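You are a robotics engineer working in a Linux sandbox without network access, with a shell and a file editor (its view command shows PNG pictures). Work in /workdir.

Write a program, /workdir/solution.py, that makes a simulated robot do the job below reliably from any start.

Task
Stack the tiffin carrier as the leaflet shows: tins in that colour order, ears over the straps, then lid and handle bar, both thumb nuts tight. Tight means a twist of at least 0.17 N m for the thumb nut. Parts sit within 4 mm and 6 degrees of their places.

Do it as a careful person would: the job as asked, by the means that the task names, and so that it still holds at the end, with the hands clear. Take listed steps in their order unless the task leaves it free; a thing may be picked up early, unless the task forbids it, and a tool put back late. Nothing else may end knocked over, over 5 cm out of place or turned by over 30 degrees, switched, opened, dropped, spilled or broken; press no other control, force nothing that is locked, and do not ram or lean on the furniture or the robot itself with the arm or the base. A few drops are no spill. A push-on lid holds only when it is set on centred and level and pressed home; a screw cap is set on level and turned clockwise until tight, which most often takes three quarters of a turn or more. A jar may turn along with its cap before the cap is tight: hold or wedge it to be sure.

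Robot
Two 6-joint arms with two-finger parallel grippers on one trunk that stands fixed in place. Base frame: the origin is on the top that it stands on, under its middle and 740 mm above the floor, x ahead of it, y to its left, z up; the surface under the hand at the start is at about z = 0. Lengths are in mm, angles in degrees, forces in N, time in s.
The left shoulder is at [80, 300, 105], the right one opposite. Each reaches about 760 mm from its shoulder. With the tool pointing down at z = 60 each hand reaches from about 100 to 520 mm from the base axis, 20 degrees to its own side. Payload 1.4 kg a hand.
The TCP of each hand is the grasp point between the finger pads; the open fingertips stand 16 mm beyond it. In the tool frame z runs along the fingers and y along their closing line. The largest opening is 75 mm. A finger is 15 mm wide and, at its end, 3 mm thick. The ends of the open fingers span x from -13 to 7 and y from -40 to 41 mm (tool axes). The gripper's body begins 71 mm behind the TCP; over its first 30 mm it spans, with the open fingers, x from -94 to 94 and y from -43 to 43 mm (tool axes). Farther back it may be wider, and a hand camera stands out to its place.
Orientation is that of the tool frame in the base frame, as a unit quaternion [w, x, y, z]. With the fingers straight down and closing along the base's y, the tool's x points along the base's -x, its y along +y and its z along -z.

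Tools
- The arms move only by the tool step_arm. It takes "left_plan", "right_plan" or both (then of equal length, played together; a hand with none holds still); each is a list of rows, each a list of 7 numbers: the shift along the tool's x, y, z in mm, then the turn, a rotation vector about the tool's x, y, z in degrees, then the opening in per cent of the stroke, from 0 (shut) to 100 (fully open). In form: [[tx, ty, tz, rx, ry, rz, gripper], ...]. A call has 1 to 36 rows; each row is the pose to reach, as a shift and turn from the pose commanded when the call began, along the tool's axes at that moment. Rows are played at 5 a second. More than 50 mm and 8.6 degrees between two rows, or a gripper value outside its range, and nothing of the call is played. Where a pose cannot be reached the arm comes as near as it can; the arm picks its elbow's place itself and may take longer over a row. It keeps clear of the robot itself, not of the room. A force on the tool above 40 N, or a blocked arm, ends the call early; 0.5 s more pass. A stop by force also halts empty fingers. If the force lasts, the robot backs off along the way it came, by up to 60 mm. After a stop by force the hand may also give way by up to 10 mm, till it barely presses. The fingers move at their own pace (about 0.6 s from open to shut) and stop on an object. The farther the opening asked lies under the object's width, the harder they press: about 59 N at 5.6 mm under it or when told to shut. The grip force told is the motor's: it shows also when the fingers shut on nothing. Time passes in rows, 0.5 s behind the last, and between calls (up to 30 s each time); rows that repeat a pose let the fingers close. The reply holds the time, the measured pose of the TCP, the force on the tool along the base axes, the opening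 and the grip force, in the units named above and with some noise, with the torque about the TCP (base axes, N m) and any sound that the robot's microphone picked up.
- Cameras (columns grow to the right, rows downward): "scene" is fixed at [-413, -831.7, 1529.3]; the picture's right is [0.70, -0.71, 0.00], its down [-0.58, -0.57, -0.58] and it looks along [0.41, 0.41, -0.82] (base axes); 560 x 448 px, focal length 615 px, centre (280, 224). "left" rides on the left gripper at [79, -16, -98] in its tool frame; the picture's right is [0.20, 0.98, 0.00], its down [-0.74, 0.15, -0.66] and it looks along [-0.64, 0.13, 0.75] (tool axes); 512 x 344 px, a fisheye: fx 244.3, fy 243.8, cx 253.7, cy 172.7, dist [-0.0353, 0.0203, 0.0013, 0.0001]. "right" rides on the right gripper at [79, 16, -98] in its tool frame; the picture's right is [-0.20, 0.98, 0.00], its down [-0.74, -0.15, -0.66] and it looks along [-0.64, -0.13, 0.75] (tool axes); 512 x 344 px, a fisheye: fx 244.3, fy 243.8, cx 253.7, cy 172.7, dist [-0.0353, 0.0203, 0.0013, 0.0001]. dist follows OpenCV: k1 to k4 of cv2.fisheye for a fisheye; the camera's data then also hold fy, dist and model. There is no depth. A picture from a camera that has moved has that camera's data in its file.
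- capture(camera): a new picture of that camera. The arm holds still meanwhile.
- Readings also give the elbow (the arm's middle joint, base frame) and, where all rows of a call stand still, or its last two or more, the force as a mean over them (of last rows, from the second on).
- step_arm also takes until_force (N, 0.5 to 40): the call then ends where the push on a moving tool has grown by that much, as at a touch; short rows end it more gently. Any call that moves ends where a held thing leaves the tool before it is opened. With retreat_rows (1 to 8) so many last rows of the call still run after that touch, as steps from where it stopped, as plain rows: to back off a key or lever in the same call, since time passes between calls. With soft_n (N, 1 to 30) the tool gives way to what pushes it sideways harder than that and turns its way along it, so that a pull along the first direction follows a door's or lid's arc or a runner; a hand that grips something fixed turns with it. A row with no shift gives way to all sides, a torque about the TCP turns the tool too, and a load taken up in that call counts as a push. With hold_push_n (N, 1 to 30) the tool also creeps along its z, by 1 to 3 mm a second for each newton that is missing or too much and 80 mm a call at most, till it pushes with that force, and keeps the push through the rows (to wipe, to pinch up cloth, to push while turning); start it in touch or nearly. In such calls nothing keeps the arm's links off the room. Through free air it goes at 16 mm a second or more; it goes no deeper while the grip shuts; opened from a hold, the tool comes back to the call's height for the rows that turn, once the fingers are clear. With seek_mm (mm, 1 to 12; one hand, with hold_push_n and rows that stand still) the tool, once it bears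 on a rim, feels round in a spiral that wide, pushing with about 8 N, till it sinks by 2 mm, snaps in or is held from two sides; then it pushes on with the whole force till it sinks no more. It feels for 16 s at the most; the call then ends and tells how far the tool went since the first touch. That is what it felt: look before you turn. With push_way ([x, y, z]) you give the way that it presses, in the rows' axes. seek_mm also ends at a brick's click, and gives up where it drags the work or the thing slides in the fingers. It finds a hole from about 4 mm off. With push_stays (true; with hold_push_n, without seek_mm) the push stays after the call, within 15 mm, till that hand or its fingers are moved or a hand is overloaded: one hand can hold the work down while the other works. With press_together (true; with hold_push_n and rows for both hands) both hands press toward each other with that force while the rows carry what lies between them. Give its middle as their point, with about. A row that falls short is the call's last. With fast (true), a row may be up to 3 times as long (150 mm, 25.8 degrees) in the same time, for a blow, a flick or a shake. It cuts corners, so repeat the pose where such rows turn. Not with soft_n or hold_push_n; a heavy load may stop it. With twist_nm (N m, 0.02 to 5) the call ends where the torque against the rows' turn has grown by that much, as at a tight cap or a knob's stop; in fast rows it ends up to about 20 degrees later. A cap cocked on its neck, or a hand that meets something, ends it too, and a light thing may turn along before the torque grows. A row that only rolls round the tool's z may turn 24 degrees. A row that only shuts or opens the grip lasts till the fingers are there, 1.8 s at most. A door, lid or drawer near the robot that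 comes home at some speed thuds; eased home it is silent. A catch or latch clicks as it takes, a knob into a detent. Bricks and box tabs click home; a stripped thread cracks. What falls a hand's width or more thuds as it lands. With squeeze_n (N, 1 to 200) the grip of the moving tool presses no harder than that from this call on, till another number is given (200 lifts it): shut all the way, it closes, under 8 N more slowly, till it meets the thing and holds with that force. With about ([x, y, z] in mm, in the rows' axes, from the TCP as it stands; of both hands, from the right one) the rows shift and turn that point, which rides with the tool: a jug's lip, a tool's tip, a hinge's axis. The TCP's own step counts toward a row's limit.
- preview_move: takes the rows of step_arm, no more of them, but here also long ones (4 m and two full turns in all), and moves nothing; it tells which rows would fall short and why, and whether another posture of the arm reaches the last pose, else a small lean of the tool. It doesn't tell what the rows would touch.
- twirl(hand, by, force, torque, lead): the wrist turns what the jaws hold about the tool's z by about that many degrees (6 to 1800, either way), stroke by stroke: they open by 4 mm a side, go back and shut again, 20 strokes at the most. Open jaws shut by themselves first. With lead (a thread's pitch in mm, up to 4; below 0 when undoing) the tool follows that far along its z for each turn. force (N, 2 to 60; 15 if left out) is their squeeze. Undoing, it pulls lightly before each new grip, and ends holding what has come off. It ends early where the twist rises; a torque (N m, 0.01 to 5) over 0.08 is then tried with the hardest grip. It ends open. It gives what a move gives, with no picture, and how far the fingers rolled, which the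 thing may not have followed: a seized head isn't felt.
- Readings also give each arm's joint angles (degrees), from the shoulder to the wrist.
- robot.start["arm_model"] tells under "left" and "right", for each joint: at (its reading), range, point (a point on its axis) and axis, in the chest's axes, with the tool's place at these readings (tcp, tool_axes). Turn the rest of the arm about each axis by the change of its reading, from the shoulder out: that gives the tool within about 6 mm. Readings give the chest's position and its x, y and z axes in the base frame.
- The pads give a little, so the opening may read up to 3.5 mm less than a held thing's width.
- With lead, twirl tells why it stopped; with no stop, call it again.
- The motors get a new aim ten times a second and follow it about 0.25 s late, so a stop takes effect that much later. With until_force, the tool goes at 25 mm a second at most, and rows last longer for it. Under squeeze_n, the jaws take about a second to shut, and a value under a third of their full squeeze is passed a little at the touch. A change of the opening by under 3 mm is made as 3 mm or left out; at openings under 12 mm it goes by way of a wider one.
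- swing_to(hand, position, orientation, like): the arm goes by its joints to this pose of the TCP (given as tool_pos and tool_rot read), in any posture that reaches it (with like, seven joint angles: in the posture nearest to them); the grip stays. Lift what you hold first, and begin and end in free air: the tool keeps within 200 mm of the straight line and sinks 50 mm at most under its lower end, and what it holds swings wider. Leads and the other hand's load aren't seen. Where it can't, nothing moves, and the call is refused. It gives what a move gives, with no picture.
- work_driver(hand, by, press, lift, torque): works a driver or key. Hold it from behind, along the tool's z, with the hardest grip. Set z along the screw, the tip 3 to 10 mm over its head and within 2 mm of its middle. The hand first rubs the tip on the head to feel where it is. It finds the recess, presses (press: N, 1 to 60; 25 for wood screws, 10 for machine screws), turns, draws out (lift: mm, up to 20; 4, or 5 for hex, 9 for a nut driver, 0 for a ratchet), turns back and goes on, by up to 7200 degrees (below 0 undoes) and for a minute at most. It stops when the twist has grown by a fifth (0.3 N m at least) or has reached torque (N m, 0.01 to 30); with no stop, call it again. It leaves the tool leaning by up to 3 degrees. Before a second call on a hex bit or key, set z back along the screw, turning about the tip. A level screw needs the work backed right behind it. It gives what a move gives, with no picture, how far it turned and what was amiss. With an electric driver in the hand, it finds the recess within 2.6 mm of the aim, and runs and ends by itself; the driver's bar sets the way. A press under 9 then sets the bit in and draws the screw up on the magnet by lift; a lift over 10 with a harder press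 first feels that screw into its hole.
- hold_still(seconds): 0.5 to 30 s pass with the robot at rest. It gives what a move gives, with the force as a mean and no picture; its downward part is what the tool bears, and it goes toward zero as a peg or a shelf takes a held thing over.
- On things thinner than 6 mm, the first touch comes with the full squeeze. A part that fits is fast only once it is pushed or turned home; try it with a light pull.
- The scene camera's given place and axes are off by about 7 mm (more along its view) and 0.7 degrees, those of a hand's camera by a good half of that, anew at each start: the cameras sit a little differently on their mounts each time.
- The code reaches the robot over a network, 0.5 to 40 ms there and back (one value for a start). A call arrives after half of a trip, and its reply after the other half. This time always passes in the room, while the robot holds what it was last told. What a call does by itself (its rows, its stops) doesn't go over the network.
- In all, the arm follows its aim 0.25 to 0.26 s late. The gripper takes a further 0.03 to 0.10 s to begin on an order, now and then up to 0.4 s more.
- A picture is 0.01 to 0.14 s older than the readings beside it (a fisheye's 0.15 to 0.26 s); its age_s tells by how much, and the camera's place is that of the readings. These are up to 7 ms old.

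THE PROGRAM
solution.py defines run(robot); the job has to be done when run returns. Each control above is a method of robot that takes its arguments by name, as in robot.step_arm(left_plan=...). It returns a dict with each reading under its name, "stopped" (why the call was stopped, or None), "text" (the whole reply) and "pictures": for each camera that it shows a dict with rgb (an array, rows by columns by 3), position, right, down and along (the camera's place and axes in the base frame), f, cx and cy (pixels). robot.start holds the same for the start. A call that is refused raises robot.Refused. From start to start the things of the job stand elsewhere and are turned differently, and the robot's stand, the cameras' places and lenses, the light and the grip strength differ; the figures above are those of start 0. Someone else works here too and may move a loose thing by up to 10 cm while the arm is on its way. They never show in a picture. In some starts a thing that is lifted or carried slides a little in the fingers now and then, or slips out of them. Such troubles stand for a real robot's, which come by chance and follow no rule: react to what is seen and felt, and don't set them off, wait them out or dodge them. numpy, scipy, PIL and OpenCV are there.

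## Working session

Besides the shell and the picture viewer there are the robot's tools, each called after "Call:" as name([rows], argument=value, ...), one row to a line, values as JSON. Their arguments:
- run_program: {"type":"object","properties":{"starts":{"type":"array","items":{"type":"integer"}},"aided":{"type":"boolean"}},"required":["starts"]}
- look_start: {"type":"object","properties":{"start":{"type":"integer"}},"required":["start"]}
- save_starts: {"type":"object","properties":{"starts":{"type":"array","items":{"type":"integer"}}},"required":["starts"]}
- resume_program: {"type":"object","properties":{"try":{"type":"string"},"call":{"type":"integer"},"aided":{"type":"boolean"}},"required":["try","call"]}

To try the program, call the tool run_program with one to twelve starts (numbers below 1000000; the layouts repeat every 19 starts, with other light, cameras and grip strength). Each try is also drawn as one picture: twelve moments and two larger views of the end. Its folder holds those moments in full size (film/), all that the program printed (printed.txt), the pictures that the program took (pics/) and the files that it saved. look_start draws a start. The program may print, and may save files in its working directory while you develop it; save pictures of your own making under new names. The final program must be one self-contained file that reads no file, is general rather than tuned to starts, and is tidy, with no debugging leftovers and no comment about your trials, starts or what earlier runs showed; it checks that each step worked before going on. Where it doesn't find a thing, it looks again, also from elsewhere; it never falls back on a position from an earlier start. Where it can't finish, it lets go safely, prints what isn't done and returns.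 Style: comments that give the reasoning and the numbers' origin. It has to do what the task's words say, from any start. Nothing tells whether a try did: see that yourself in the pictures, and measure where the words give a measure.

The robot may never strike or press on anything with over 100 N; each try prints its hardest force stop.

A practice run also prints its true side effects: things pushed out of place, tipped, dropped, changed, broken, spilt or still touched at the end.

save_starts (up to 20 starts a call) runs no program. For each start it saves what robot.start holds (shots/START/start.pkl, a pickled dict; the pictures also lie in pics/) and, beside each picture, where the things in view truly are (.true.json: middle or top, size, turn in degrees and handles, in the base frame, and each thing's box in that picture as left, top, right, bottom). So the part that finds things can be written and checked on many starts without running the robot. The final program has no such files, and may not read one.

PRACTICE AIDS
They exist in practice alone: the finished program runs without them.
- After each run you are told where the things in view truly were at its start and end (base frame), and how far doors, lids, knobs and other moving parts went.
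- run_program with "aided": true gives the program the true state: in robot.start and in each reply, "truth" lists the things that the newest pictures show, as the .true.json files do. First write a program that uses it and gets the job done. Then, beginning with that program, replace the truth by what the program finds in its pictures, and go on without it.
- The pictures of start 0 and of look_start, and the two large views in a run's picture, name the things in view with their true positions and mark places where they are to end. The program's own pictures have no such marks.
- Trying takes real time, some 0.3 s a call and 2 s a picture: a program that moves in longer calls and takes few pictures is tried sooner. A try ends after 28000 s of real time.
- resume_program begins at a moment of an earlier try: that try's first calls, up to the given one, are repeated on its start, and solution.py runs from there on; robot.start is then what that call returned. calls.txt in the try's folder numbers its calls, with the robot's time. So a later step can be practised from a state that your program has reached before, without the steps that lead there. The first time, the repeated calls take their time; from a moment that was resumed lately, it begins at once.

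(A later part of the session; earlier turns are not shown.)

```bash
cd /workdir && cat src/a_core.py src/b_shapes.py
```

```text
from functools import lru_cache
from itertools import permutations

import cv2
import numpy as np
from scipy.spatial.transform import Rotation
from scipy.spatial import ConvexHull

UP = np.array([0.0, 0.0, 1.0])
FINGERS_DOWN = np.diag([-1.0, 1.0, -1.0])
CHANCE = np.random.default_rng(0)


def unit(v):
    v = np.asarray(v, float)
    return v / np.maximum(np.linalg.norm(v, axis=-1, keepdims=True), 1e-12)


def rot(vec_deg):
    """Rotation matrix of a rotation vector in degrees."""
    return Rotation.from_rotvec(np.radians(vec_deg)).as_matrix()


def rotvec(R):
    return np.degrees(Rotation.from_matrix(R).as_rotvec())


def pose(R=None, p=(0, 0, 0)):
    R, p = np.eye(3) if R is None else np.asarray(R), np.asarray(p, float)
    T = np.zeros(np.broadcast_shapes(R.shape[:-2], p.shape[:-1]) + (4, 4))
    T[..., :3, :3], T[..., :3, 3], T[..., 3, 3] = R, p, 1
    return T


def inv(T):
    R = np.swapaxes(T[..., :3, :3], -1, -2)
    return pose(R, -(R @ T[..., :3, 3:])[..., 0])


def apply(T, pts):
    pts = np.asarray(pts, float)
    if T.ndim == 2:
        return pts @ T[:3, :3].T + T[:3, 3]
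    return pts @ np.swapaxes(T[..., :3, :3], -1, -2) + T[..., None, :3, 3]


def nudge(step):
    """The pose that a shift (mm) and a turn (rotation vector, degrees) make."""
    step = np.asarray(step, float)
    return pose(rot(step[..., 3:]), step[..., :3])


def gap(A, B):
    """The nudge, in A's own axes, that takes A to B."""
    D = inv(A) @ B
    return np.concatenate([D[..., :3, 3], rotvec(D[..., :3, :3])], -1)


def raised(T, height):
    return pose(None, UP * height) @ T


def upright(point, yaw=0.0):
    return pose(spin(2, yaw), point)


def tilt(T):
    return np.degrees(np.arccos(np.clip(T[..., 2, 2], -1, 1)))


def apart(a, b):
    """Distance as seen from above."""
    return np.linalg.norm(np.subtract(a, b)[..., :2], axis=-1)


def most(verdicts):
    return len(verdicts) >= 6 and np.mean(verdicts) > 0.6


def wrap(a, period=360.0):
    return (a + period / 2) % period - period / 2


def heading(v):
    return float(np.degrees(np.arctan2(v[1], v[0])))


def flat(angle):
    a = np.radians(angle)
    return np.array([np.cos(a), np.sin(a), 0.0])


def tool_axes(yaw, lean=0.0, side=0.0):
    """Fingers down, the camera looking along `yaw`; `lean` swings the fingertips that way."""
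    return spin(2, yaw) @ spin(0, side) @ spin(1, -np.asarray(lean, float)) @ FINGERS_DOWN


def read_pose(reply, hand):
    w, x, y, z = reply[hand + "_tool_rot"]
    return pose(Rotation.from_quat([x, y, z, w]).as_matrix(), reply[hand + "_tool_pos"])


def spin(axis, deg):
    """Rotation matrices about one of the axes (0, 1, 2) for an array of angles."""
    a = np.radians(np.asarray(deg, float))
    R = np.zeros(a.shape + (3, 3))
    i, j = (axis + 1) % 3, (axis + 2) % 3
    R[..., axis, axis] = 1
    R[..., i, i] = R[..., j, j] = np.cos(a)
    R[..., j, i] = np.sin(a)
    R[..., i, j] = -np.sin(a)
    return R


class Chain:
    """An arm's kinematics in closed form: a turn at the base, three pitches, a wrist's yaw and roll.

    Angles count from the posture HOME, in which every joint's axis lies along a base axis,
    and in the sense of that base axis, so they mean the same for both arms.
    """
    MOVING = [0, 1, 3, 4, 5, 6]
    HOME = np.array([0.0, 0.0, 90.0, 90.0, 90.0, 0.0])
    AXES = [2, 1, 1, 1, 0, 2]

    def __init__(self, start, hand):
        model = start["arm_model"][hand]
        chest = pose(np.array(start["chest axes"]).T, start["chest position"])
        T, points, signs = chest, [], []
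        for j, home, k in zip(self.MOVING, self.HOME, self.AXES):
            axis, point = unit(model["axis"][j]), np.array(model["point"][j])
            points.append(apply(T, point))
            signs.append(np.sign((T[:3, :3] @ axis)[k]))
            R = rot(axis * (home - model["at"][j]))
            T = T @ pose(R, point - R @ point)
        self.sign = np.array(signs)
        self.range = np.sort((np.array(model["range"])[self.MOVING] - self.HOME[:, None]) * self.sign[:, None])
        self.base = points[0] * [1, 1, 0]
        # The last two axes meet in one point, which lies in the arm's upright plane.
        wrist = np.array([points[5][0], 0.0, points[4][2]])
        plane = np.array([self.base, *points[1:4], wrist, wrist])
        plane[:, 1] = self.base[1]
        self.links = np.diff(np.vstack([plane, apply(T, model["tcp"])]), axis=0)

    def angles(self, readings):
        return (np.array(readings)[self.MOVING] - self.HOME) * self.sign

    def frames(self, q):
        """Tool pose, the joints' places and the joints' axes; q may hold many postures."""
        q = np.asarray(q, float)
        R, p, points, axes = np.eye(3), np.broadcast_to(self.base, q.shape[:-1] + (3,)), [], []
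        for j, k in enumerate(self.AXES):
            R = R @ spin(k, q[..., j])
            points.append(p)
            axes.append(R[..., k])
            p = p + R @ self.links[j]
        return pose(R @ FINGERS_DOWN, p), np.stack(points, -2), np.stack(axes, -2)

    def forward(self, q):
        return self.frames(q)[0]

    def jacobian(self, q):
        """Tool shift (mm) and turn (degrees) for each joint's degree."""
        T, points, axes = self.frames(q)
        return np.vstack([np.radians(np.cross(axes, T[:3, 3] - points)).T, axes.T])

    def solve(self, T):
        """Joint angles, elbow up, for one or many tool poses; NaN where the arm is too short."""
        R = T[..., :3, :3] @ FINGERS_DOWN
        wrist = T[..., :3, 3] - R @ self.links[5] - self.base
        turn = np.degrees(np.arctan2(wrist[..., 1], wrist[..., 0]))
        M = spin(2, -turn) @ R
        pitch = np.degrees(np.arctan2(M[..., 0, 2], M[..., 2, 2]))
        yaw = np.degrees(np.arcsin(np.clip(-M[..., 1, 2], -1, 1)))
        roll = np.degrees(np.arctan2(M[..., 1, 0], M[..., 1, 1]))
        last = spin(1, pitch) @ self.links[3]
        x = np.hypot(wrist[..., 0], wrist[..., 1]) - last[..., 0] - self.links[0][0]
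        z = wrist[..., 2] - last[..., 2] - self.links[0][2]
        upper, fore = np.linalg.norm(self.links[1:3], axis=1)
        rest = np.arctan2(self.links[1:3, 0], self.links[1:3, 2])
        with np.errstate(invalid="ignore"):
            bend = np.arccos((x * x + z * z - upper ** 2 - fore ** 2) / (2 * upper * fore))
        shoulder = np.arctan2(x, z) - np.arctan2(fore * np.sin(bend), upper + fore * np.cos(bend))
        shoulder, elbow = np.degrees(shoulder - rest[0]), np.degrees(bend - rest[1] + rest[0])
        return np.stack([turn, shoulder, elbow, pitch - shoulder - elbow, yaw, roll], -1)

    def margin(self, q):
        """Degrees left to the nearest joint limit."""
        return np.nan_to_num(np.minimum(q - self.range[:, 0], self.range[:, 1] - q).min(-1), nan=-99.0)

    def burden(self, q):
        """The torque (N m) that the arm's own weight puts on each joint, from guessed masses (kg)."""
        T, points, axes = self.frames(q)
        _, shoulder, elbow, pitch, wrist, _ = np.moveaxis(points, -2, 0)
        lumps = [(1.5, (shoulder + elbow) / 2), (1.0, (elbow + pitch) / 2), (0.5, wrist + 55 * axes[..., 4, :]),
                 (0.4, wrist), (0.6, T[..., :3, :] @ [-40, 0, -90, 1])]
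        torque = np.zeros(np.shape(q))
        for last, (mass, middle) in enumerate(lumps, 2):
            lever = middle[..., None, :] - points[..., :last, :]
            torque[..., :last] += (np.cross(lever, -9.81e-3 * mass * UP) * axes[..., :last, :]).sum(-1)
        return torque


# ---------------------------------------------------------------- shapes

BOTH = (-1, 1)

# What sets the inner side of an edge apart from its outer side.
ANY, DARK, LIGHT, STEEL, GREEN, BRASS = range(6)


class Solid:
    """A box, or with round_ a cylinder along its z: it hides what is behind it and is kept clear of."""

    def __init__(self, centre, half, round_=False, axes=None):
        self.T, self.half, self.round = pose(axes, centre), np.array(half, float), round_

    def moved(self, T):
        T = T @ self.T
        return Solid(T[:3, 3], self.half, self.round, T[:3, :3])

    def local(self, points):
        return (points - self.T[:3, 3]) @ self.T[:3, :3]

    def distance(self, points):
        p = np.abs(self.local(points))
        if self.round:
            p = np.stack([np.hypot(p[..., 0], p[..., 1]), p[..., 2]], -1) - self.half[1:]
        else:
            p = p - self.half
        return np.sqrt((np.maximum(p, 0) ** 2).sum(-1)) + np.minimum(p.max(-1), 0)

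    def hides(self, eye, points, grow):
        """Whether the lines of sight from eye to points pass through the solid, grown by so much."""
        o, half = self.local(eye), self.half + grow
        d = self.local(points) - o + 1e-9
        near, far = (-np.sign(d) * half - o) / d, (np.sign(d) * half - o) / d
        if self.round:
            a, b = (d[..., :2] ** 2).sum(-1), d[..., :2] @ o[:2]
            room = b * b - a * (o[:2] @ o[:2] - half[0] ** 2)
            root = np.sign(room) * np.sqrt(np.abs(room))
            near[..., :2], far[..., :2] = ((-b - root) / a)[..., None], ((-b + root) / a)[..., None]
        return np.maximum(near.max(-1), 0) < np.minimum(far.min(-1), 1)


def block(x0, x1, half_y, z0, z1):
    return Solid([(x0 + x1) / 2, 0, (z0 + z1) / 2], [abs(x1 - x0) / 2, half_y, (z1 - z0) / 2])


def drum(radius, z0, z1, x=0.0):
    return Solid([x, 0, (z0 + z1) / 2], [radius, radius, (z1 - z0) / 2], True)


def beads(points, radius):
    """Balls as rows of x, y, z and radius: what moves is checked against solids in this form."""
    return np.c_[points, np.full(len(points), radius)]


def edges(points, along, outward, kind):
    """Samples of an edge as rows: place (3), direction (3), the way off the part (3), kind."""
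    rows = np.empty((len(points), 10))
    rows[:, :3], rows[:, 3:6], rows[:, 6:9], rows[:, 9] = points, along, outward, kind
    return rows


def line(a, b, outward, kind, count):
    a, b = np.array(a, float), np.array(b, float)
    share = (np.arange(count) + 1.0) / (count + 1)
    return edges(a + share[:, None] * (b - a), unit(b - a), outward, kind)


def ring(radius, z, kind, count, x=0.0):
    a = (np.arange(count) + 0.5) * 2 * np.pi / count
    out = np.stack([np.cos(a), np.sin(a), 0 * a], -1)
    return edges(out * radius + [x, 0, z], out[:, [1, 0, 2]] * [-1, 1, 0], out, kind)


def oblong(x0, x1, half_y, z, kind, counts, way=1):
    """The four sides of a level rectangle; counts are for the sides at x0, at x1 and along x."""
    out = np.sign(x1 - x0) * way
    return np.vstack([line([x0, -half_y, z], [x0, half_y, z], [-out, 0, 0], kind, counts[0]),
                      line([x1, -half_y, z], [x1, half_y, z], [out, 0, 0], kind, counts[1])]
                     + [line([x0, s * half_y, z], [x1, s * half_y, z], [0, s * way, 0], kind, counts[2])
                        for s in BOTH])


def flanks(core, radius, eye):
    """Both outlines, as seen from eye, of a round rod or wire whose middle runs along core."""
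    out = unit(np.cross(core[:, 3:6], core[:, :3] - eye))
    # Blur keeps the two edges of a thin line about a pixel (0.004 rad) from its middle.
    radius = np.maximum(radius, 0.004 * np.linalg.norm(core[:, :3] - eye, axis=1, keepdims=True))
    return np.vstack([edges(core[:, :3] + s * radius * out, core[:, 3:6], s * out, core[:, 9]) for s in BOTH])


def brim(radius, z, round_off, kind, count, eye):
    """The outline, as seen from eye, of a round plate whose edge is rounded off."""
    core = ring(radius - round_off, z, kind, count)
    both = flanks(core, round_off, eye)
    return both[(both[:, 6:9] * np.tile(core[:, 6:9], (2, 1))).sum(1) > 0]


def sides(radius, z0, z1, kind, count, eye, x=0.0):
    """The two upright outlines of a cylinder as seen from eye."""
    foot = np.array([x, 0.0, 0.0])
    turn = np.degrees(np.arccos(radius / max(apart(eye, foot), radius)))
    ways = [flat(heading(eye - foot) + s * turn) for s in BOTH]
    return np.vstack([line(foot + radius * w + z0 * UP, foot + radius * w + z1 * UP, w, kind, count) for w in ways])


def facing(rows, eye):
    """Which samples of a ring lie on the side of its cylinder that eye sees."""
    return ((eye - rows[:, :3]) * rows[:, 6:9]).sum(1) > 0


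# The parts. Their axes: z up from the middle of the underside, x through the straps, ears or holes.
# All sizes (mm) were measured by fitting these edges to close pictures of the parts.

SPAN = 68.5  # from the carrier's middle to each strap
BOARD = 8.0  # the thickness of the boards that the parts are laid out on


class Shape:
    """A kind of part: `outline` is the level figure it is searched by, `edges` are what it is measured by."""
    round = False     # it looks the same at any turn
    bold = False      # its outline is unmistakable
    grounded = False  # it stands upright on the table itself
    sight = 560.0     # it is measured from up to this far
    room = 90.0       # two of a kind can't stand nearer to each other than this
    plenty = 40       # so many telling edge samples have to be in view for a find or a miss to count
    enough = 0.6      # the share of them that a right fit finds
    outline, solids, balls = None, (), None

    def edges(self, eye):
        raise NotImplementedError

    def groups(self, rows):
        """Sets of edge samples, each of which has to be found for a fit to be right."""
        return [rows[:, 9] != ANY]

    def likely(self, view, sighting):
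        """Whether a match of the edges also has the part's colours: much else here is round, too."""
        return True

    def swatches(self, eye):
        """Sets of points whose colours matter."""
        return []


class Frame(Shape):
    grounded, sight, plenty, enough = True, 470.0, 110, 0.52
    DISC, DISC_Z, DISC_EDGE = 62.8, 6.8, 0.5
    TAB_X, TAB_Y, TAB_Z = 76.5, 9.2, 7.0
    STRAP_X, STRAP_Y, STRAP_TOP = 2.4, 6.9, 156.6
    STUD, STUD_TOP = 2.4, 173.0

    def __init__(self):
        self.outline = ring(self.DISC, self.DISC_Z, STEEL, 32)
        self.solids = [drum(self.DISC - 1, 0, self.DISC_Z - 0.5)]
        for x in (-SPAN, SPAN):
            self.solids += [block(x - self.STRAP_X, x + self.STRAP_X, self.STRAP_Y, 0, self.STRAP_TOP),
                            drum(self.STUD, self.STRAP_TOP - 1, self.STUD_TOP, x)]

    def edges(self, eye):
        rows = [brim(self.DISC, self.DISC_Z, self.DISC_EDGE, STEEL, 60, eye)]
        for s in BOTH:
            x = s * SPAN
            # The steel mirrors its surroundings, so only that level faces are lighter than upright ones is sure.
            top = oblong(x - self.STRAP_X, x + self.STRAP_X, self.STRAP_Y, self.STRAP_TOP, ANY, (4, 4, 1))
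            top[facing(top, eye), 9] = LIGHT
            rows += [oblong(s * self.DISC, s * self.TAB_X, self.TAB_Y, self.TAB_Z, STEEL, (0, 3, 2)), top,
                     sides(self.STUD, self.STRAP_TOP, self.STUD_TOP, ANY, 8, eye, x)]
            tip = brim(self.STUD, self.STUD_TOP - 0.9, 0.9, ANY, 10, eye - [x, 0, 0]) + np.eye(10)[0] * x
            rows += [tip[(eye - tip[:, :3])[:, :2] @ (eye[:2] - [x, 0]) > apart(eye, [x, 0, 0]) ** 2]]
            rows += [line([x + dx, y, 10], [x + dx, y, 162], [dx, y, 0], ANY, 16)
                     for dx in (-self.STRAP_X, self.STRAP_X) for y in (-self.STRAP_Y, self.STRAP_Y)]
        return np.vstack(rows)

    def groups(self, rows):
        high = rows[:, 2] > 10
        return [~high] + [high & (rows[:, 0] * s > 0) for s in BOTH]

    def likely(self, view, sighting):
        grey = most(traits(view.patch(sighting.T, ring(50, self.DISC_Z, ANY, 24)))[:, STEEL] > -0.2)
        # A tin's white inside is much like the disc, but has a dark rim all round.
        rim = ring(self.DISC + 2.9, self.DISC_Z, DARK, 40)
        uv, normal = view.lay(rim, sighting.T)
        rimmed = most((view.rate(rim, uv, normal, 1.3) > 0.3)[view.shows(uv)])
        return grey and not rimmed and self.groups(sighting.rows)[0].sum() > 40


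class Tin(Shape):
    bold, plenty = True, 100
    RIM, RIM_Z, WIRE, WALL = 58.5, 43.65, 1.32, 58.9
    EAR_X, EAR_Y, EAR_FOOT, EAR_TOP = 75.0, 11.0, 27.4, 37.0
    SLOT_X, SLOT_Y = 3.4, 7.85

    def __init__(self):
        inner = ring(self.RIM - self.WIRE, self.RIM_Z, LIGHT, 32)
        self.outline = np.vstack([inner, ring(self.RIM + self.WIRE, self.RIM_Z, DARK, 32)[::2]])
        self.solids = [drum(self.WALL - 0.5, 0, self.RIM_Z - 2)]
        self.solids += [block(s * self.RIM, s * self.EAR_X, self.EAR_Y, self.EAR_FOOT, self.EAR_TOP) for s in BOTH]
        self.balls = np.vstack([beads(ring(49, z, ANY, 16)[:, :3], 12) for z in (12, 34)]
                               + [beads([[0, 0, 40]], 40), beads([[s * 67, 0, 32] for s in BOTH], 12)])

    def edges(self, eye):
        rows = [flanks(ring(self.RIM, self.RIM_Z, DARK, 60), self.WIRE, eye), sides(self.WALL, 8, 38, ANY, 4, eye)]
        for s in BOTH:
            near, far = s * (SPAN - self.SLOT_X), s * (SPAN + self.SLOT_X)
            rows += [oblong(s * 60, s * self.EAR_X, self.EAR_Y, self.EAR_TOP, STEEL, (0, 5, 3)),
                     oblong(near, far, self.SLOT_Y, self.EAR_TOP, LIGHT, (3, 3, 1), -1),
                     oblong(s * 60, s * self.EAR_X, self.EAR_Y, self.EAR_FOOT, ANY, (0, 3, 2))]
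        return np.vstack(rows)

    def swatches(self, eye):
        # The outer wall between its white pattern and its ears, where it faces the camera.
        rows = ring(self.WALL, 24, ANY, 40)
        return [rows[(unit(eye - rows[:, :3]) * rows[:, 6:9]).sum(1) > 0.3, :3]]


class Lid(Shape):
    round = bold = True
    EDGE, EDGE_Z = 60.0, 8.0
    KNOB, KNOB_FOOT, KNOB_TOP = 9.5, 15.0, 27.0

    def __init__(self):
        self.outline = ring(self.EDGE, self.EDGE_Z, GREEN, 32)
        self.solids = [drum(self.EDGE - 1, 0, self.EDGE_Z - 0.5), drum(30, 0, 12),
                       drum(self.KNOB - 1, 0, self.KNOB_TOP)]
        self.balls = np.vstack([beads(ring(radius, 8, ANY, count)[:, :3], 8) for radius, count in ((53, 24), (30, 12))])

    def edges(self, eye):
        return np.vstack([ring(self.EDGE, self.EDGE_Z, GREEN, 60), ring(self.KNOB - 0.5, self.KNOB_TOP, LIGHT, 12),
                          sides(self.KNOB, self.KNOB_FOOT, self.KNOB_TOP, BRASS, 2, eye)])

    def likely(self, view, sighting):
        return most(traits(view.patch(sighting.T, ring(45, 11, ANY, 24)))[:, GREEN] > 0.06)


class Bar(Shape):
    END, SIDE, TOP, HOLE = 79.9, 8.9, 6.0, 2.9
    GRIP, GRIP_X, GRIP_Z = 7.3, 17.7, 36.3
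    POST, POST_X = 2.8, 24.0

    def __init__(self):
        self.outline = oblong(-self.END, self.END, self.SIDE, self.TOP, STEEL, (2, 2, 10))
        self.solids = [block(-self.END, self.END, self.SIDE, 0, self.TOP),
                       Solid([0, 0, self.GRIP_Z], [self.GRIP, self.GRIP, self.GRIP_X], True, spin(1, 90))]
        self.solids += [drum(self.POST, 0, self.GRIP_Z + 2, s * self.POST_X) for s in BOTH]
        self.balls = beads([[x, 0, 10] for x in np.linspace(-72, 72, 13)], 10)

    def edges(self, eye):
        core = line([-self.GRIP_X, 0, self.GRIP_Z], [self.GRIP_X, 0, self.GRIP_Z], UP, DARK, 6)
        rows = [oblong(-self.END, self.END, self.SIDE, self.TOP, STEEL, (5, 5, 20)), flanks(core, self.GRIP, eye)]
        for s in BOTH:
            rows += [ring(self.HOLE, self.TOP, DARK, 8, s * SPAN), sides(self.POST, 6, 28, ANY, 3, eye, s * self.POST_X)]
        return np.vstack(rows)

    def likely(self, view, sighting):
        # Its long sides alone would also fit when it is slid along itself.
        return most(sighting.found[np.abs(sighting.rows[:, 6]) > 0.8])


class Nut(Shape):
    round, sight, room, plenty, enough = True, 380.0, 15.0, 20, 0.72
    RIM, FOOT, TOP, BORE, HUB = 12.25, 4.3, 14.0, 2.4, 5.6
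    MIDDLE = (FOOT + TOP) / 2 * UP

    def __init__(self):
        self.solids = [drum(self.RIM, self.FOOT, self.TOP), drum(self.HUB, 0, self.FOOT + 1)]
        self.balls = beads(ring(7, 7, ANY, 6)[:, :3], 6)

    def edges(self, eye):
        rows = [sides(self.RIM, self.FOOT, self.TOP, BRASS, 3, eye), sides(self.HUB, 0, self.FOOT, BRASS, 1, eye)]
        for radius, z, way, count in ((self.RIM, self.TOP, 1, 24), (self.RIM, self.FOOT, -1, 24), (self.HUB, 0, -1, 12)):
            rim = ring(radius, z, BRASS, count)
            near, slant = facing(rim, eye), way * unit(eye - z * UP)[2]
            rim[near, 6:9] = way * UP
            # Where two of its own faces meet in the picture, both sides are brass.
            behind = rim[:, :3] + 0.7 * rim[:, 6:9]
            behind = [solid.hides(eye, 2 * behind - eye, 0) for solid in self.solids]
            rim[np.any(behind, axis=0), 9] = ANY
            rows.append(rim)
            if slant > 0.35 and z != self.FOOT:
                rows.append(ring(self.BORE, z, DARK, 8))
        return np.vstack(rows)

    def groups(self, rows):
        return [rows[:, 9] == BRASS, rows[:, 9] == DARK]

    def likely(self, view, sighting):
        return most(traits(view.patch(sighting.T, ring(7, 9, ANY, 16)))[:, BRASS] > 0.42)


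class Leaflet(Shape):
    """An A3 sheet that leans back by 30 degrees. Its origin is under its lower edge's middle, x points into it."""
    grounded, sight = True, 700.0
    SHEET = pose(spin(1, -60), [0, 0, 4.3])  # on the sheet, x runs up it and y to the left
    HIGH, HALF = 301.7, 210.7
    LID_AT, LID = (46.0, -101.0), 34.0  # the green lid in the drawing "from above"
    STACK_AT, BANDS = 103.0, (22.0, 35.5, 48.0)  # the finished carrier, and its tins from the lowest up

    def __init__(self):
        lid = ring(self.LID, 0, GREEN, 20)
        lid[:, :2] += self.LID_AT
        rows = np.vstack([oblong(0, self.HIGH, self.HALF, 0, LIGHT, (20, 12, 12)), lid[np.abs(lid[:, 6]) > 0.3]])
        self.outline = np.c_[apply(self.SHEET, rows[:, :3]), rows[:, 3:6] @ self.SHEET[:3, :3].T,
                             rows[:, 6:9] @ self.SHEET[:3, :3].T, rows[:, 9]]
        self.solids = [block(0, self.HIGH, self.HALF, -6, 0).moved(self.SHEET), block(70, 193, self.HALF, 0, 110)]

    def edges(self, eye):
        return self.outline

    def likely(self, view, sighting):
        return most(sighting.found[sighting.rows[:, 9] == GREEN])

    def swatches(self, eye):
        return [apply(self.SHEET, [[up, self.STACK_AT + y, 0.5] for y in range(-10, 11, 2)]) for up in self.BANDS]


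FRAME, TIN, LID, BAR, NUT, LEAFLET = Frame(), Tin(), Lid(), Bar(), Nut(), Leaflet()
```

```bash
cd /workdir && cat src/c_view.py src/d_find.py
```

```text
# ---------------------------------------------------------------- pictures

def traits(rgb):
    """Per colour, how much it is what each kind of edge has on its inner side (ANY has no such trait)."""
    r, g, b = rgb[..., 0], rgb[..., 1], rgb[..., 2]
    top, low = np.maximum(np.maximum(r, g), b), np.minimum(np.minimum(r, g), b)
    # The constants in the divisors keep the grain of dark pixels from passing for colour.
    light = 0.5 * np.log(np.maximum(r + g + b, 0) + 30)
    gold = np.minimum(r, g)
    return np.stack([0 * r, -light, light, (low - top) / (top + 20),
                     np.maximum(g - np.maximum(r, b), 0) / (g + 20), (gold - b) / (gold + 20)], -1)


def contrast(inner, outer, kind):
    """How well the colours on an edge's two sides suit its kind: about 0.1 or more at a clear edge."""
    kind = np.broadcast_to(kind, inner.shape[:-1])
    signed = np.take_along_axis(traits(inner) - traits(outer), kind[..., None], -1)[..., 0]
    plain = np.abs(inner - outer).sum(-1) / ((inner + outer).sum(-1) + 60)
    return np.where(kind == ANY, plain, signed)


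# A finger in the tool frame, measured in the other hand's pictures: at each z, the x of its back edge
# and its thickness. Its front edge, on the camera's side, runs straight.
FINGER = [(16, -5, 2.5), (-10, -30, 6.5), (-35, -62, 16), (-42, -94, 19), (-62, -94, 22)]
FINGER_FRONT = 7.0


def finger_hulls(opening):
    """Convex pieces of the gripper in the tool frame, as its own and the other hand's camera show it."""
    hulls = [[[x, y, z] for x in (-94, 7) for y in (-48, 48) for z in (-62, -110)]]
    for side in (-1, 1):
        for piece in (FINGER[:2], FINGER[1:3], FINGER[2:]):
            hulls.append([[x, side * (opening / 2 + y), z] for z, back, thick in piece
                          for x in (back, FINGER_FRONT) for y in (0, thick)])
    return [np.array(h, float) for h in hulls]


class View:
    """One picture of a hand camera. T is the camera's pose in the base frame, as best known."""

    def __init__(self, picture, gain=1.0):
        self.rgb = cv2.GaussianBlur(picture["rgb"].astype(np.float32) * np.float32(gain), (0, 0), 0.6)
        self.focal = np.array([picture["f"], picture["fy"]])
        self.centre = np.array([picture["cx"], picture["cy"]])
        self.bend = np.r_[np.asarray(picture["dist"])[::-1], 1.0]
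        axes = np.array([picture["right"], picture["down"], picture["along"]]).T
        self.T = pose(Rotation.from_matrix(axes).as_matrix(), picture["position"])
        rows, columns = np.indices(self.rgb.shape[:2])
        # The lens's image circle ends about 262 px from the centre.
        self.free = (np.hypot(columns - self.centre[0], rows - self.centre[1]) < 256).astype(np.uint8)
        self.free[:3] = self.free[-3:] = self.free[:, :3] = self.free[:, -3:] = 0

    def mask_gripper(self, mount, opening):
        for hull in finger_hulls(opening):
            corners = apply(inv(mount), hull)
            for face in ConvexHull(corners).simplices:
                rim = np.concatenate([np.linspace(corners[face[i - 1]], corners[face[i]], 6) for i in range(3)])
                outline = np.round(self.pixels(rim)).astype(np.int32)
                cv2.fillPoly(self.free, [outline], 0)
                cv2.polylines(self.free, [outline], True, 0, 4)

    def pixels(self, points):
        """Where points given in the camera's own frame show."""
        off = np.maximum(np.hypot(points[..., 0], points[..., 1]), 1e-9)
        angle = np.arctan2(off, points[..., 2])
        scale = angle * np.polyval(self.bend, np.minimum(angle, 1.6) ** 2) / off
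        return points[..., :2] * scale[..., None] * self.focal + self.centre

    def project(self, points):
        return self.pixels((np.asarray(points, float) - self.T[:3, 3]) @ self.T[:3, :3])

    def on_level(self, uv, z):
        """The point at height z that a pixel shows; NaN above the horizon."""
        m = (np.asarray(uv, float) - self.centre) / self.focal
        angle = bent = np.maximum(np.linalg.norm(m, axis=-1, keepdims=True), 1e-9)
        for _ in range(5):
            angle = bent / np.polyval(self.bend, angle ** 2)
        ray = np.concatenate([m * np.sin(angle) / bent, np.cos(angle)], -1) @ self.T[:3, :3].T
        reach = (z - self.T[2, 3]) / ray[..., 2:]
        return self.T[:3, 3] + ray * np.where(reach > 0, reach, np.nan)

    def shows(self, uv):
        at = np.clip(np.round(np.nan_to_num(uv)), 0, np.array(self.free.shape[::-1]) - 1).astype(int)
        return self.free[at[..., 1], at[..., 0]] > 0

    def colours(self, uv, how=cv2.INTER_LINEAR):
        spots = np.asarray(uv, np.float32).reshape(-1, 2)
        grid = np.pad(spots, ((0, 1024 - len(spots) % 1024), (0, 0))).reshape(-1, 1024, 2)
        found = cv2.remap(self.rgb, grid, None, how, borderMode=cv2.BORDER_REPLICATE)
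        return found.reshape(-1, 3)[:len(spots)].reshape(np.shape(uv)[:-1] + (3,))

    def patch(self, T, rows):
        """The colours at those of a part's points that the picture shows."""
        uv = self.project(apply(T, rows[:, :3]))
        return self.colours(uv)[self.shows(uv)]

    def lay(self, rows, T):
        """Pixels and outward picture normals of edge samples of a part at T (one pose or many)."""
        M = inv(self.T) @ T
        uv, ahead, off = (self.pixels(apply(M, rows[:, :3] + 0.1 * step))
                          for step in (0, rows[:, 3:6], rows[:, 6:9]))
        normal = unit(ahead - uv)[..., ::-1] * [1, -1]
        return uv, normal * np.where(((off - uv) * normal).sum(-1, keepdims=True) < 0, -1, 1)

    def slopes(self, rows, T, normal):
        """How far (px, outward) each edge sample moves for each component of a nudge of its part."""
        uv = self.project(apply(T, rows[:, None, :3] + 0.01 * np.vstack([np.zeros(3), np.eye(3)])))
        shift = ((uv[:, 1:] - uv[:, :1]) * normal[:, None]).sum(-1) / 0.01
        return np.c_[shift, np.radians(np.cross(rows[:, :3], shift))]

    def rate(self, rows, uv, normal, width):
        """Per edge sample, from 0 to 1, whether the picture has such an edge within width pixels."""
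        fit = contrast(self.colours(uv - width * normal), self.colours(uv + width * normal), rows[:, 9].astype(int))
        return np.clip(fit / 0.2, -0.3, 1) * self.shows(uv)

    def trace(self, rows, uv, normal, reach):
        """For each edge sample the offset (px, outward) of the likeliest edge near it, and its strength."""
        steps = np.arange(-reach - 2, reach + 2.1, 0.5)
        spots = uv[:, None] + steps[:, None] * normal[:, None]
        beside = (normal[:, ::-1] * [1, -1])[:, None]
        profile = sum(self.colours(spots + k * beside, cv2.INTER_CUBIC) for k in (-1, 0, 1)) / 3
        slope = np.linalg.norm(profile[:, 4:-2] - profile[:, 2:-4], axis=-1)
        suits = np.clip(contrast(profile[:, :-6], profile[:, 6:], rows[:, 9:].astype(int)) / 0.06, 0, 1)
        strength = (slope / (slope + 12) * suits)[:, 1:-1]
        before, here, after = slope[:, :-2], slope[:, 1:-1], slope[:, 2:]
        offset = steps[4:-4] + 0.25 * (after - before) / np.maximum(2 * here - before - after, 1e-6)
        strength = strength * ((here >= before) & (here > after)) * self.shows(spots[:, 4:-4])
        best = np.argmax(strength * np.exp(-(steps[4:-4] / reach) ** 2), axis=1)[:, None]
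        return np.take_along_axis(offset, best, 1)[:, 0], np.take_along_axis(strength, best, 1)[:, 0]


# ---------------------------------------------------------------- finding parts in a picture

class Sighting:
    """A part's pose as fitted to one picture's edges.

    T: the pose; weight: how firmly the edges fix a nudge of it (inverse covariance); pull: the nudge that they
    would still make but for the expectation; count: edge samples in view; share: how many of them were found.
    """

    def __init__(self, view, shape, T, spread, blockers, reaches=(6, 4, 3, 2, 2), expected=None):
        expected = T if expected is None else expected
        stiffness = np.linalg.inv(spread)
        self.T, self.count, self.share, self.merit = T, 0, 0.0, 0.0
        for reach in reaches:
            rows, uv, normal = in_view(view, shape, self.T, blockers)
            if len(rows) < 10:
                return
            offset, strength = view.trace(rows, uv, normal, reach)
            slopes = view.slopes(rows, self.T, normal)
            sure = rows[:, 9] != ANY
            back, step = gap(self.T, expected), np.zeros(6)
            # The band in which edges count narrows from pass to pass, so that strangers drop out.
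            for band in np.linspace(reach / 2, max(reach / 5, 0.5), 5):
                # 0.35 px is the scatter of a clear edge about the fitted outline.
                trust = strength * np.where(sure, 1, 0.4) / (1 + ((offset - slopes @ step) / band) ** 2) ** 2 / 0.35 ** 2
                self.weight = slopes.T @ (slopes * trust[:, None])
                step = np.linalg.solve(self.weight + stiffness, slopes.T @ (trust * offset) + stiffness @ back)
            self.T = self.T @ nudge(step)
        left = offset - slopes @ step
        self.pull = np.linalg.solve(self.weight + 1e-4 * np.eye(6), slopes.T @ (trust * left))
        self.rows, self.found = rows, (np.abs(left) < 0.9) & (strength > 0.2)
        groups = [self.found[group] for group in shape.groups(rows)]
        self.count = sum(map(len, groups))
        # Two samples are allowed each group, so that one of which little shows doesn't decide.
        self.share = min((group.sum() + 2) / (len(group) + 2) for group in groups)
        self.merit = (strength * np.exp(-(left / 0.7) ** 2) * np.where(sure, 1, 0.4)).sum() / np.where(sure, 1, 0.4).sum()

    def turn(self, degrees):
        """Restate it for the part turned about its own axis by an angle that doesn't change its look."""
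        self.T = self.T @ upright(0 * UP, degrees)
        back = carry(upright(0 * UP, -degrees))
        self.weight, self.pull = back @ self.weight @ back.T, back @ self.pull
        self.rows[:, :3] = self.rows[:, :3] @ back[:3, :3].T


def in_view(view, shape, T, blockers):
    """The edge samples of a part at T that the picture should show, with their pixels and normals."""
    eye = apply(inv(T), view.T[:3, 3])
    rows = shape.edges(eye)
    uv, normal = view.lay(rows, T)
    keep = view.shows(uv)
    if keep.any():
        points = apply(T, rows[:, :3])
        for solid in shape.solids:
            keep &= ~solid.hides(eye, rows[:, :3], -0.3)
        for solid in blockers:
            keep &= ~solid.hides(view.T[:3, 3], points, 0.4)
    return rows[keep], uv[keep], normal[keep]


def best_of(view, rows, poses, width, count=1):
    """The poses at which the picture has most of these edges."""
    score = view.rate(rows, *view.lay(rows, poses), width).sum(-1)
    return poses[np.argsort(-score)[:count]]


def fit_near(view, shape, T, doubt, blockers):
    """The best fit of a part that is at T but for this doubt (a covariance); None if too little of it shows."""
    rows, _, normal = in_view(view, shape, T, blockers)
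    telling = rows[np.any(shape.groups(rows), axis=0)]
    if len(telling) < 18:
        return None
    slopes = view.slopes(rows, T, normal)
    blur = np.sqrt(((slopes @ doubt) * slopes).sum(1).max())
    loose = 4 * doubt + spread_of(1, 0.5, 0.3, 1)
    best = Sighting(view, shape, T, loose, blockers, (8, 6, 4, 3, 2, 2) if blur > 2 else (4, 3, 2, 2))
    if best.share < 0.85 and blur > 1:
        tries = T @ nudge(CHANCE.multivariate_normal(np.zeros(6), 2 * doubt, 2000, check_valid="ignore"))
        for guess in best_of(view, telling[::1 + len(telling) // 100], tries, 1.8, 4):
            other = Sighting(view, shape, guess, loose, blockers, (4, 3, 2, 2), T)
            best = max(best, other, key=lambda sighting: sighting.merit * min(sighting.count, len(telling)))
    return best if best.count >= 18 else None


def outline_peaks(view, shape, level, middle, span, count):
    """Scores and places of the best matches of a part's outline, as it lies level with its underside at `level`.

    The picture is redrawn as seen from above, where the outline has the same size everywhere.
    """
    pitch, rows = 1.25, shape.outline
    steps = np.arange(-span - 80, span + 80, pitch)
    spots = np.stack([*np.meshgrid(middle[0] + steps, middle[1] + steps), np.zeros((len(steps),) * 2)], -1)
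    spots[..., 2] = level + rows[0, 2]
    uv = view.project(spots).astype(np.float32)
    top = traits(cv2.remap(view.rgb, uv, None, cv2.INTER_LINEAR)).astype(np.float32)
    shown = view.shows(uv)
    slopes = {}
    for kind in set(rows[:, 9].astype(int)):
        smooth = cv2.GaussianBlur(top[..., kind], (0, 0), 0.7)
        dx, dy = (cv2.Sobel(smooth, cv2.CV_32F, *order, scale=1 / 8) for order in ((1, 0), (0, 1)))
        # Any edge that is clearly above the grain (0.012 a pixel) counts alike; only its direction matters.
        scale = shown / (np.hypot(dx, dy) + np.float32(0.012))
        slopes[kind] = dx * scale, dy * scale

    @lru_cache(maxsize=None)
    def answer(kind, angle):
        way = flat(angle).astype(np.float32)
        agree = np.maximum(-(slopes[kind][0] * way[0] + slopes[kind][1] * way[1]), 0) ** 3
        return np.pad(cv2.dilate(agree, np.ones((5, 5), np.uint8))[::2, ::2], 40)

    size, peaks = (len(steps) + 1) // 2, []
    for yaw in np.arange(0, 180, 4.0) if shape is BAR else [0.0]:
        score = np.zeros((size, size), np.float32)
        for row in rows:
            column, line_ = np.round(spin(2, yaw)[:2] @ row[:3] / pitch / 2).astype(int) + 40
            angle = round((heading(row[6:9]) + yaw) / 22.5) % 16 * 22.5
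            score += answer(int(row[9]), angle)[line_:line_ + size, column:column + size]
        score = cv2.blur(score, (2, 2)) / len(rows)
        for at in np.argwhere((score > 0.15) & (score == cv2.dilate(score, np.ones((9, 9), np.uint8)))):
            peaks.append((float(score[tuple(at)]), upright([*spots[tuple(2 * at)][:2] - pitch, level], yaw)))
    return distinct(peaks, count)


def distinct(peaks, count):
    """The best few of scored poses that lie at different places."""
    kept = []
    for score, T in sorted(peaks, key=lambda peak: -peak[0]):
        if len(kept) < count and all(apart(T[:3, 3], other[:3, 3]) > 20 for _, other in kept):
            kept.append((score, T))
    return kept


def spread_of(level, height, lean, turn):
    """Covariance of a nudge from its standard deviations: across, upward (mm), in tilt and in turn (degrees)."""
    return np.diag(np.array([level, level, height, lean, lean, turn], float) ** 2)


def work_out(view, shape, T, blockers):
    """The sighting that a match of the outline at T leads to, with the part's turn or tilt settled."""
    if shape is NUT:
        return work_out_nut(view, T[:3, 3], blockers)
    if shape not in (TIN, FRAME):
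        return Sighting(view, shape, T, spread_of(20, 20, 4, 10), blockers, (10, 8, 6, 4, 3, 2, 2))
    # The round outline first, then the turn at which ears or straps show best. The frame stands on the table.
    height, lean = (20, 4) if shape is TIN else (3, 0.4)
    T = Sighting(view, shape, T, spread_of(20, height, lean, 0.1), blockers, (8, 5, 3)).T
    turns = [T @ upright(0 * UP, yaw) for yaw in np.arange(0, 180, 2.0)]
    rated = [view.rate(*in_view(view, shape, turn, ()), 1.5) for turn in turns]
    best = np.argsort([-(score - 0.3).sum() for score in rated])[:3]
    seen = [Sighting(view, shape, turns[i], spread_of(20, height, lean, 10), blockers, (4, 3, 2, 2)) for i in best]
    if shape is FRAME:
        seen += filter(None, [fit_near(view, shape, turns[best[0]], spread_of(1, 2, 0.4, 2), blockers)])
    return max(seen, key=lambda sighting: sighting.merit)


def brass_peaks(view):
    """Where patches of brass of a nut's size are. Wood has under 0.3 of that trait, brass about 0.55."""
    _, _, stats, middles = cv2.connectedComponentsWithStats((traits(view.rgb)[..., BRASS] > 0.41) * view.free)
    points = view.on_level(middles, 14.0)
    area = stats[:, cv2.CC_STAT_AREA] * (np.linalg.norm(points - view.T[:3, 3], axis=1) / view.focal[0]) ** 2
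    # A nut shows 290 square mm from the side and 560 at most.
    return [(1.0, upright(point)) for point in points[(area > 200) & (area < 800)]]


def work_out_nut(view, middle, blockers):
    """A nut may lie any way up: its shadow for each way is laid over the patch, and the best ones are fitted."""
    eye, index = view.T[:3, 3], np.arange(160)
    span = 17 * view.focal[0] / np.linalg.norm(middle - eye)
    uv = view.project(middle) + np.mgrid[-1:1:25j, -1:1:25j].reshape(2, -1).T * span
    behind = view.on_level(uv, -30.0)
    brass = np.clip((traits(view.colours(uv))[:, BRASS] - 0.39) / 0.1, -1, 1)
    # Axes spread evenly over the sphere, by the golden angle.
    axes = spin(2, 137.5 * index) @ spin(1, np.degrees(np.arccos(1 - 2 * index / index[-1])))
    poses = pose(axes, middle - axes @ NUT.MIDDLE)
    cover = [brass[np.any([solid.moved(T).hides(eye, behind, 0) for solid in NUT.solids], axis=0)].sum() for T in poses]
    guesses = []
    for T in poses[np.argsort(cover)[:-50:-1]]:
        if all(T[:3, 2] @ other[:3, 2] < 0.88 for other in guesses):
            guesses.append(T)
    seen = [Sighting(view, NUT, T, spread_of(3, 3, 20, 0.1), blockers, (4, 3, 2, 2)) for T in guesses[:10]]
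    # From the side, a flipped nut looks much the same, but one upside down is unlikely.
    return max(seen, key=lambda sighting: sighting.merit * sighting.share - 0.08 * (tilt(sighting.T) > 105))


def leaflet_peaks(view):
    """The likeliest places of the leaflet, which stands at the back of the table and faces the robot."""
    x, y, yaw = np.mgrid[420:640:10, -400:400:10, -24:25:6].reshape(3, -1)
    poses = upright(np.c_[x, y, 0 * x], yaw)
    poses = poses[view.shows(view.project((poses @ LEAFLET.SHEET @ [*LEAFLET.LID_AT, 0, 1])[:, :3]))]
    return [(1.0, T) for T in best_of(view, LEAFLET.outline[::2], poses, 5, 3)] if len(poses) else []
```

```bash
cd /workdir && cat src/e_arm.py
```

```text
# ---------------------------------------------------------------- arms

OPEN = 75.0


class Setback(Exception):
    """A step did not work out; the message says how."""


class Body:
    """Something whose pose T, in the frame of its parent (None: the table's), is being estimated."""

    def __init__(self, parent, T):
        self.parent, self.T, self.at = parent, T, None

    def place(self):
        return self.T if self.parent is None else self.parent.place() @ self.T

    def middle(self):
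        return self.place()[:3, 3]

    def twists(self):
        """How each of its unknowns moves it: shifts of the table's origin over turns, one column each."""
        return carry(self.place())

    def correct(self, step):
        self.T = self.T @ nudge(step)


def carry(T):
    """The matrix that restates a small nudge of T as a shift and turn in the frame that T is given in."""
    R = T[:3, :3]
    return np.block([[R, np.radians(np.cross(T[:3, 3], R.T).T)], [np.zeros((3, 3)), R]])


@lru_cache(maxsize=None)
def hand_balls(opening, camera_side):
    """The fingers, the gripper's body, the wrist and the camera on its stalk, in the tool frame."""
    z, back, thick = np.array(FINGER[::-1], float).T
    balls = []
    for at in (14.8, 10, 4, -4, -14, -26, -38, -52):
        radius, rear = np.interp(at, z, thick) / 2, np.interp(at, z, back)
        across = np.linspace(rear + radius, FINGER_FRONT - radius, 4 if at > 0 else 5)
        balls.append(beads([[x, s * (opening / 2 + radius), at] for x in across for s in BOTH], radius))
    return np.vstack(balls + [beads([[x, y, -82] for x in (-76, -44, -11) for y in (-28, 0, 28)], 22),
                              beads([[-44, 0, -120], [-44, 0, -155]], 31),
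                              beads([[x, camera_side * 16, -108] for x in range(15, 75, 12)], 7),
                              beads([[88, camera_side * 16, -108]], 19)])


class Arm(Body):
    """One arm: its motors, and what is known of how its true pose differs from the readings.

    Its unknowns are each joint's offset, its bend under weight, and its play at present. Its parent is its
    stand, and its camera a body on it. All three are worked out from what the camera sees.
    """
    # Standard deviations: the offsets (degrees) follow from the 2 to 6 degrees that the tool may be off, the
    # bend (degrees per N m) and the play (degrees) are those of light geared joints.
    OFFSET = np.array([0.6, 0.6, 0.6, 3.0, 2.0, 4.0])
    BEND = np.array([0.0, 0.04, 0.07, 0.3, 0.5, 0.5])
    PLAY = np.array([0.11, 0.04, 0.05, 0.07, 0.09, 0.07])

    def __init__(self, robot, hand):
        self.robot, self.hand, self.chain = robot, hand, Chain(robot.start, hand)
        super().__init__(Body(None, pose(None, self.chain.base)), None)
        self.offset, self.bend, self.play = np.zeros(6), self.BEND.copy(), np.zeros(6)
        self.sent, self.in_step = read_pose(robot.start, hand), False
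        self.q = self.chain.solve(self.sent)
        self.travelled, self.opening, self.width = np.zeros(6), OPEN, OPEN
        self.friction, self.lessons, self.sag = np.ones(6), np.zeros(6), np.zeros(6)
        self.held, self.reply = None, robot.start
        self.lens = View(robot.start["pictures"][hand])
        self.camera = Body(self, inv(self.sent) @ self.lens.T)
        # The gripper is a neutral dark grey, so its colour in the picture is the camera's cast.
        whole = self.lens.free.copy()
        self.lens.mask_gripper(self.camera.T, OPEN)
        greys = self.lens.rgb[cv2.erode(whole - self.lens.free, np.ones((31, 31), np.uint8)) > 0] + 1
        self.gain = 1 / np.median(greys / greys.mean(1, keepdims=True), axis=0)

    # ---- where it truly is

    def bent(self, q):
        return q + self.offset + self.play + self.bend * self.chain.burden(q)

    def stand(self):
        return self.parent.T @ pose(None, -self.chain.base)

    def place(self, q=None):
        return self.stand() @ self.chain.forward(self.bent(self.q if q is None else q))

    def posture(self, T):
        """The motors' angles at which the tool truly is at T (one pose or many)."""
        q = self.chain.solve(inv(self.stand()) @ T)
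        return 2 * q - self.bent(q - self.offset) - self.offset

    def twists(self):
        _, points, axes = self.chain.frames(self.bent(self.q))
        turns = carry(self.stand()) @ np.c_[np.radians(np.cross(points, axes)), axes].T
        return np.hstack([turns, turns * self.chain.burden(self.q), turns])

    def correct(self, step):
        self.offset, self.bend, self.play = np.array([self.offset, self.bend, self.play]) + step.reshape(3, 6)

    def balls(self, q, opening):
        """Centres and radii of balls that fill the hand and, in the last LINK_BALLS, the links."""
        T, points, axes = self.chain.frames(self.bent(q))
        foot, shoulder, elbow, pitch, wrist, _ = np.moveaxis(points, -2, 0)
        links = [wrist + 55 * axes[..., 4, :], wrist, *np.linspace(pitch, elbow, 6),
                 *np.linspace(elbow, shoulder, 6)[1:], foot + 30 * UP]
        hand = hand_balls(round(opening), int(np.sign(self.camera.T[1, 3])))
        centres = np.concatenate([apply(T, hand[:, :3]), np.stack(links, -2)], -2)
        return apply(self.stand(), centres), np.r_[hand[:, 3], 36, 40, [45] * 11, 65]

    LINK_BALLS = 14

    # ---- talking to the robot

    def note(self, reply):
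        self.reply, self.width = reply, reply[self.hand + "_gripper_width"]
        q = self.chain.solve(read_pose(reply, self.hand))
        self.travelled += np.abs(q - self.q)
        self.q = q

    def picture(self):
        # A fisheye's picture is up to 0.26 s old, and the arm is 0.26 s late.
        self.note(self.robot.hold_still(seconds=0.5))
        view = View(self.robot.capture(camera=self.hand)["pictures"][self.hand], self.gain)
        view.mask_gripper(self.camera.T, self.width)
        return view

    def regain_step(self):
        """Rows count from the pose last commanded, which isn't told after a stop: command one anew."""
        self.sent = self.chain.forward(self.q + self.sag)
        x, y, z, w = Rotation.from_matrix(self.sent[:3, :3]).as_quat()
        self.note(self.robot.swing_to(hand=self.hand, position=self.sent[:3, 3].tolist(), orientation=[w, x, y, z],
                                      like=self.reply[self.hand + "_joint angles"]))
        self.in_step = not self.reply["stopped"]

    def send(self, aims, opening=None, **options):
        """Play motor angles as rows, splitting any step that is too long for one. True if all were played."""
        if not self.in_step:
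            self.regain_step()
        self.opening = self.opening if opening is None else opening
        last, rows = self.chain.solve(self.sent), []
        for aim in aims:
            step = gap(*self.chain.forward(np.array([last, aim])))
            pieces = 1 + int(max(np.linalg.norm(step[:3]) / 47, np.linalg.norm(step[3:]) / 8.2))
            rows += list(np.linspace(last, aim, pieces + 1)[1:])
            last = aim
        for poses in np.array_split(self.chain.forward(np.array(rows)), 1 + (len(rows) - 1) // 36):
            plan = np.c_[gap(self.sent, poses), np.full(len(poses), 100 * self.opening / OPEN)].round(5)
            self.note(self.robot.step_arm(**{self.hand + "_plan": plan.tolist()}, **options))
            self.sent = poses[-1]
            if self.reply["stopped"] or any("out of reach" in key for key in self.reply):
                self.sent, self.in_step = read_pose(self.reply, self.hand), False
                return False
        return True

    def grip(self, opening, **options):
        self.opening = opening
        self.note(self.robot.step_arm(**{self.hand + "_plan": [[0] * 6 + [100 * opening / OPEN]] * 2}, **options))

    # ---- moving against friction

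    def band(self, q):
        """How far (degrees) each joint stays behind its aim: friction, which grows with the load on it."""
        usual = np.array([0.3, 0.2, 0.4, 0.3, 0.5, 0.45]) + [0, 0.08, 0.05, 0.5, 0, 0] * np.abs(self.chain.burden(q))
        return usual * self.friction

    def follow(self, postures, free=True, **options):
        """Go through these postures, each joint aimed ahead by its friction; in free air, learn from the miss."""
        way, ways = np.zeros(6), []
        for step in np.diff(postures, axis=0, prepend=[self.q]):
            way = np.clip(way + step / 0.15, -1, 1)
            ways.append(way)
        before = self.q
        done = self.send(postures + self.sag + self.band(postures) * ways, **options)
        if done and free:
            short = (postures[-1] - self.q) * (np.abs(way) == 1)
            if self.held:
                self.sag += 0.2 * short
            else:
                moved = np.abs(self.q - before) > 1
                self.lessons += moved
                self.friction *= 1 + moved * short * way / self.band(self.q) / np.minimum(self.lessons + 3, 25)
        return done

    def line(self, goal, stride=8.0, start=None):
        """Postures that take the tool straight to a pose, so many mm a row."""
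        start = self.place() if start is None else start
        step = gap(start, goal)
        count = 1 + int(max(np.linalg.norm(step[:3]) / stride, np.linalg.norm(step[3:]) / 4))
        postures = self.posture(start @ nudge(np.linspace(0, step, count + 1)[1:]))
        if self.chain.margin(postures).min() < 1:
            raise Setback("a straight move lies beyond the arm's reach")
        return postures

    def glide(self, goal, stride=8.0, **options):
        if not self.follow(self.line(goal, stride), **options):
            raise Setback("the %s arm stopped (%s)" % (self.hand, self.reply["stopped"] or "out of reach"))

    def settle(self, goal, tolerance):
        """Every call lands about 1 mm off, anew each time: call again until the readings say it is there."""
        for calls in range(12):
            miss = gap(self.place(), goal)
            if np.linalg.norm(miss[:3]) < tolerance and np.linalg.norm(miss[3:]) < 1.0:
                break
            self.glide(goal, free=False)
        say("settle", calls, miss)  # dev

    # ---- finer than a call lands
    #
    # A joint that is aimed at where it stands stays there, as friction swallows the scatter of the call. So a held
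    # part is first edged into place above its goal, and then lowered by the shoulder alone.

    def landing(self, goal, points):
        """Where the shoulder alone would bring these points of the held part, against the part being at goal.

        Returns the shoulder's angle to go; the misses that would be left, in goal's axes: of the points (mm), then of
        the part's tilt (degrees); and how each joint's degree changes them.
        """
        parts = inv(goal) @ self.place(self.q + 0.1 * np.vstack([np.zeros(6), np.eye(6)])) @ self.held.T
        off = np.concatenate([apply(parts, points) - points, np.degrees(parts[:, None, :3, 2] - UP)], axis=1)
        off[1:] = (off[1:] - off[0]) / 0.1
        shoulder = -off[:, :-1, 2].mean(1) / off[2, :-1, 2].mean()
        off = off + shoulder[:, None, None] * off[2]
        return shoulder[0], off[0], off[1:]

    def per_degree(self):
        """How far (mm) a degree of the shoulder lowers the hand."""
        return -self.chain.jacobian(self.q)[2, 1]

    def above(self, T, height):
        """The pose from which the shoulder alone lowers the tool to T."""
        return self.place(self.posture(T) - np.eye(6)[1] * height / self.per_degree())

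    def aim(self, goal, points, slack, hover):
        """Edge the held part, hovering so high, to where it would land within slack. Returns how far off it began."""
        scale = np.vstack([np.tile([*slack, 1.5], (len(points), 1)), [2.5] * 3])
        stuck, errors = np.zeros(6), []
        for _ in range(25):
            shoulder, miss, slopes = self.landing(goal, points)
            height = shoulder * self.per_degree()
            errors.append(np.linalg.norm(miss / scale, axis=1).max())
            if errors[-1] < 1 and abs(height - hover) < 3:
                break
            # The wrist's joints are the ones to use: their steps are the finest at the tool.
            A = (slopes / scale).reshape(6, -1)
            step = -np.linalg.solve(A @ A.T + 0.8 * np.diag([30, 1e3, 10, 1, 1, 1]), A @ (miss / scale).ravel())
            step[1] = (height - hover) / self.per_degree() * (abs(height - hover) > 2)
            way, before = np.clip(step / 0.1, -1, 1), self.q
            if not self.send([self.q + self.sag + step + (0.8 * self.band(self.q) + stuck) * way]):
                raise Setback("the %s arm stopped (%s)" % (self.hand, self.reply["stopped"] or "out of reach"))
            stuck = np.where(np.abs(self.q - before) < 0.03, np.minimum(stuck + 0.06 * np.abs(way), 0.4), 0)
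        say("aim", np.round(errors, 1).tolist(), "h %.1f" % height)  # dev
        return errors[0] if len(errors) > 1 else 0.0

    def dip(self, depth):
        """Lower the hand by the shoulder alone, or raise it."""
        shoulder = np.sign(depth) * self.band(self.q)[1] + depth / self.per_degree() * np.array([0.4, 0.75, 1])
        if not self.send(self.q + self.sag + np.outer(shoulder, np.eye(6)[1])):
            raise Setback("the %s arm stopped (%s)" % (self.hand, self.reply["stopped"] or "out of reach"))
```

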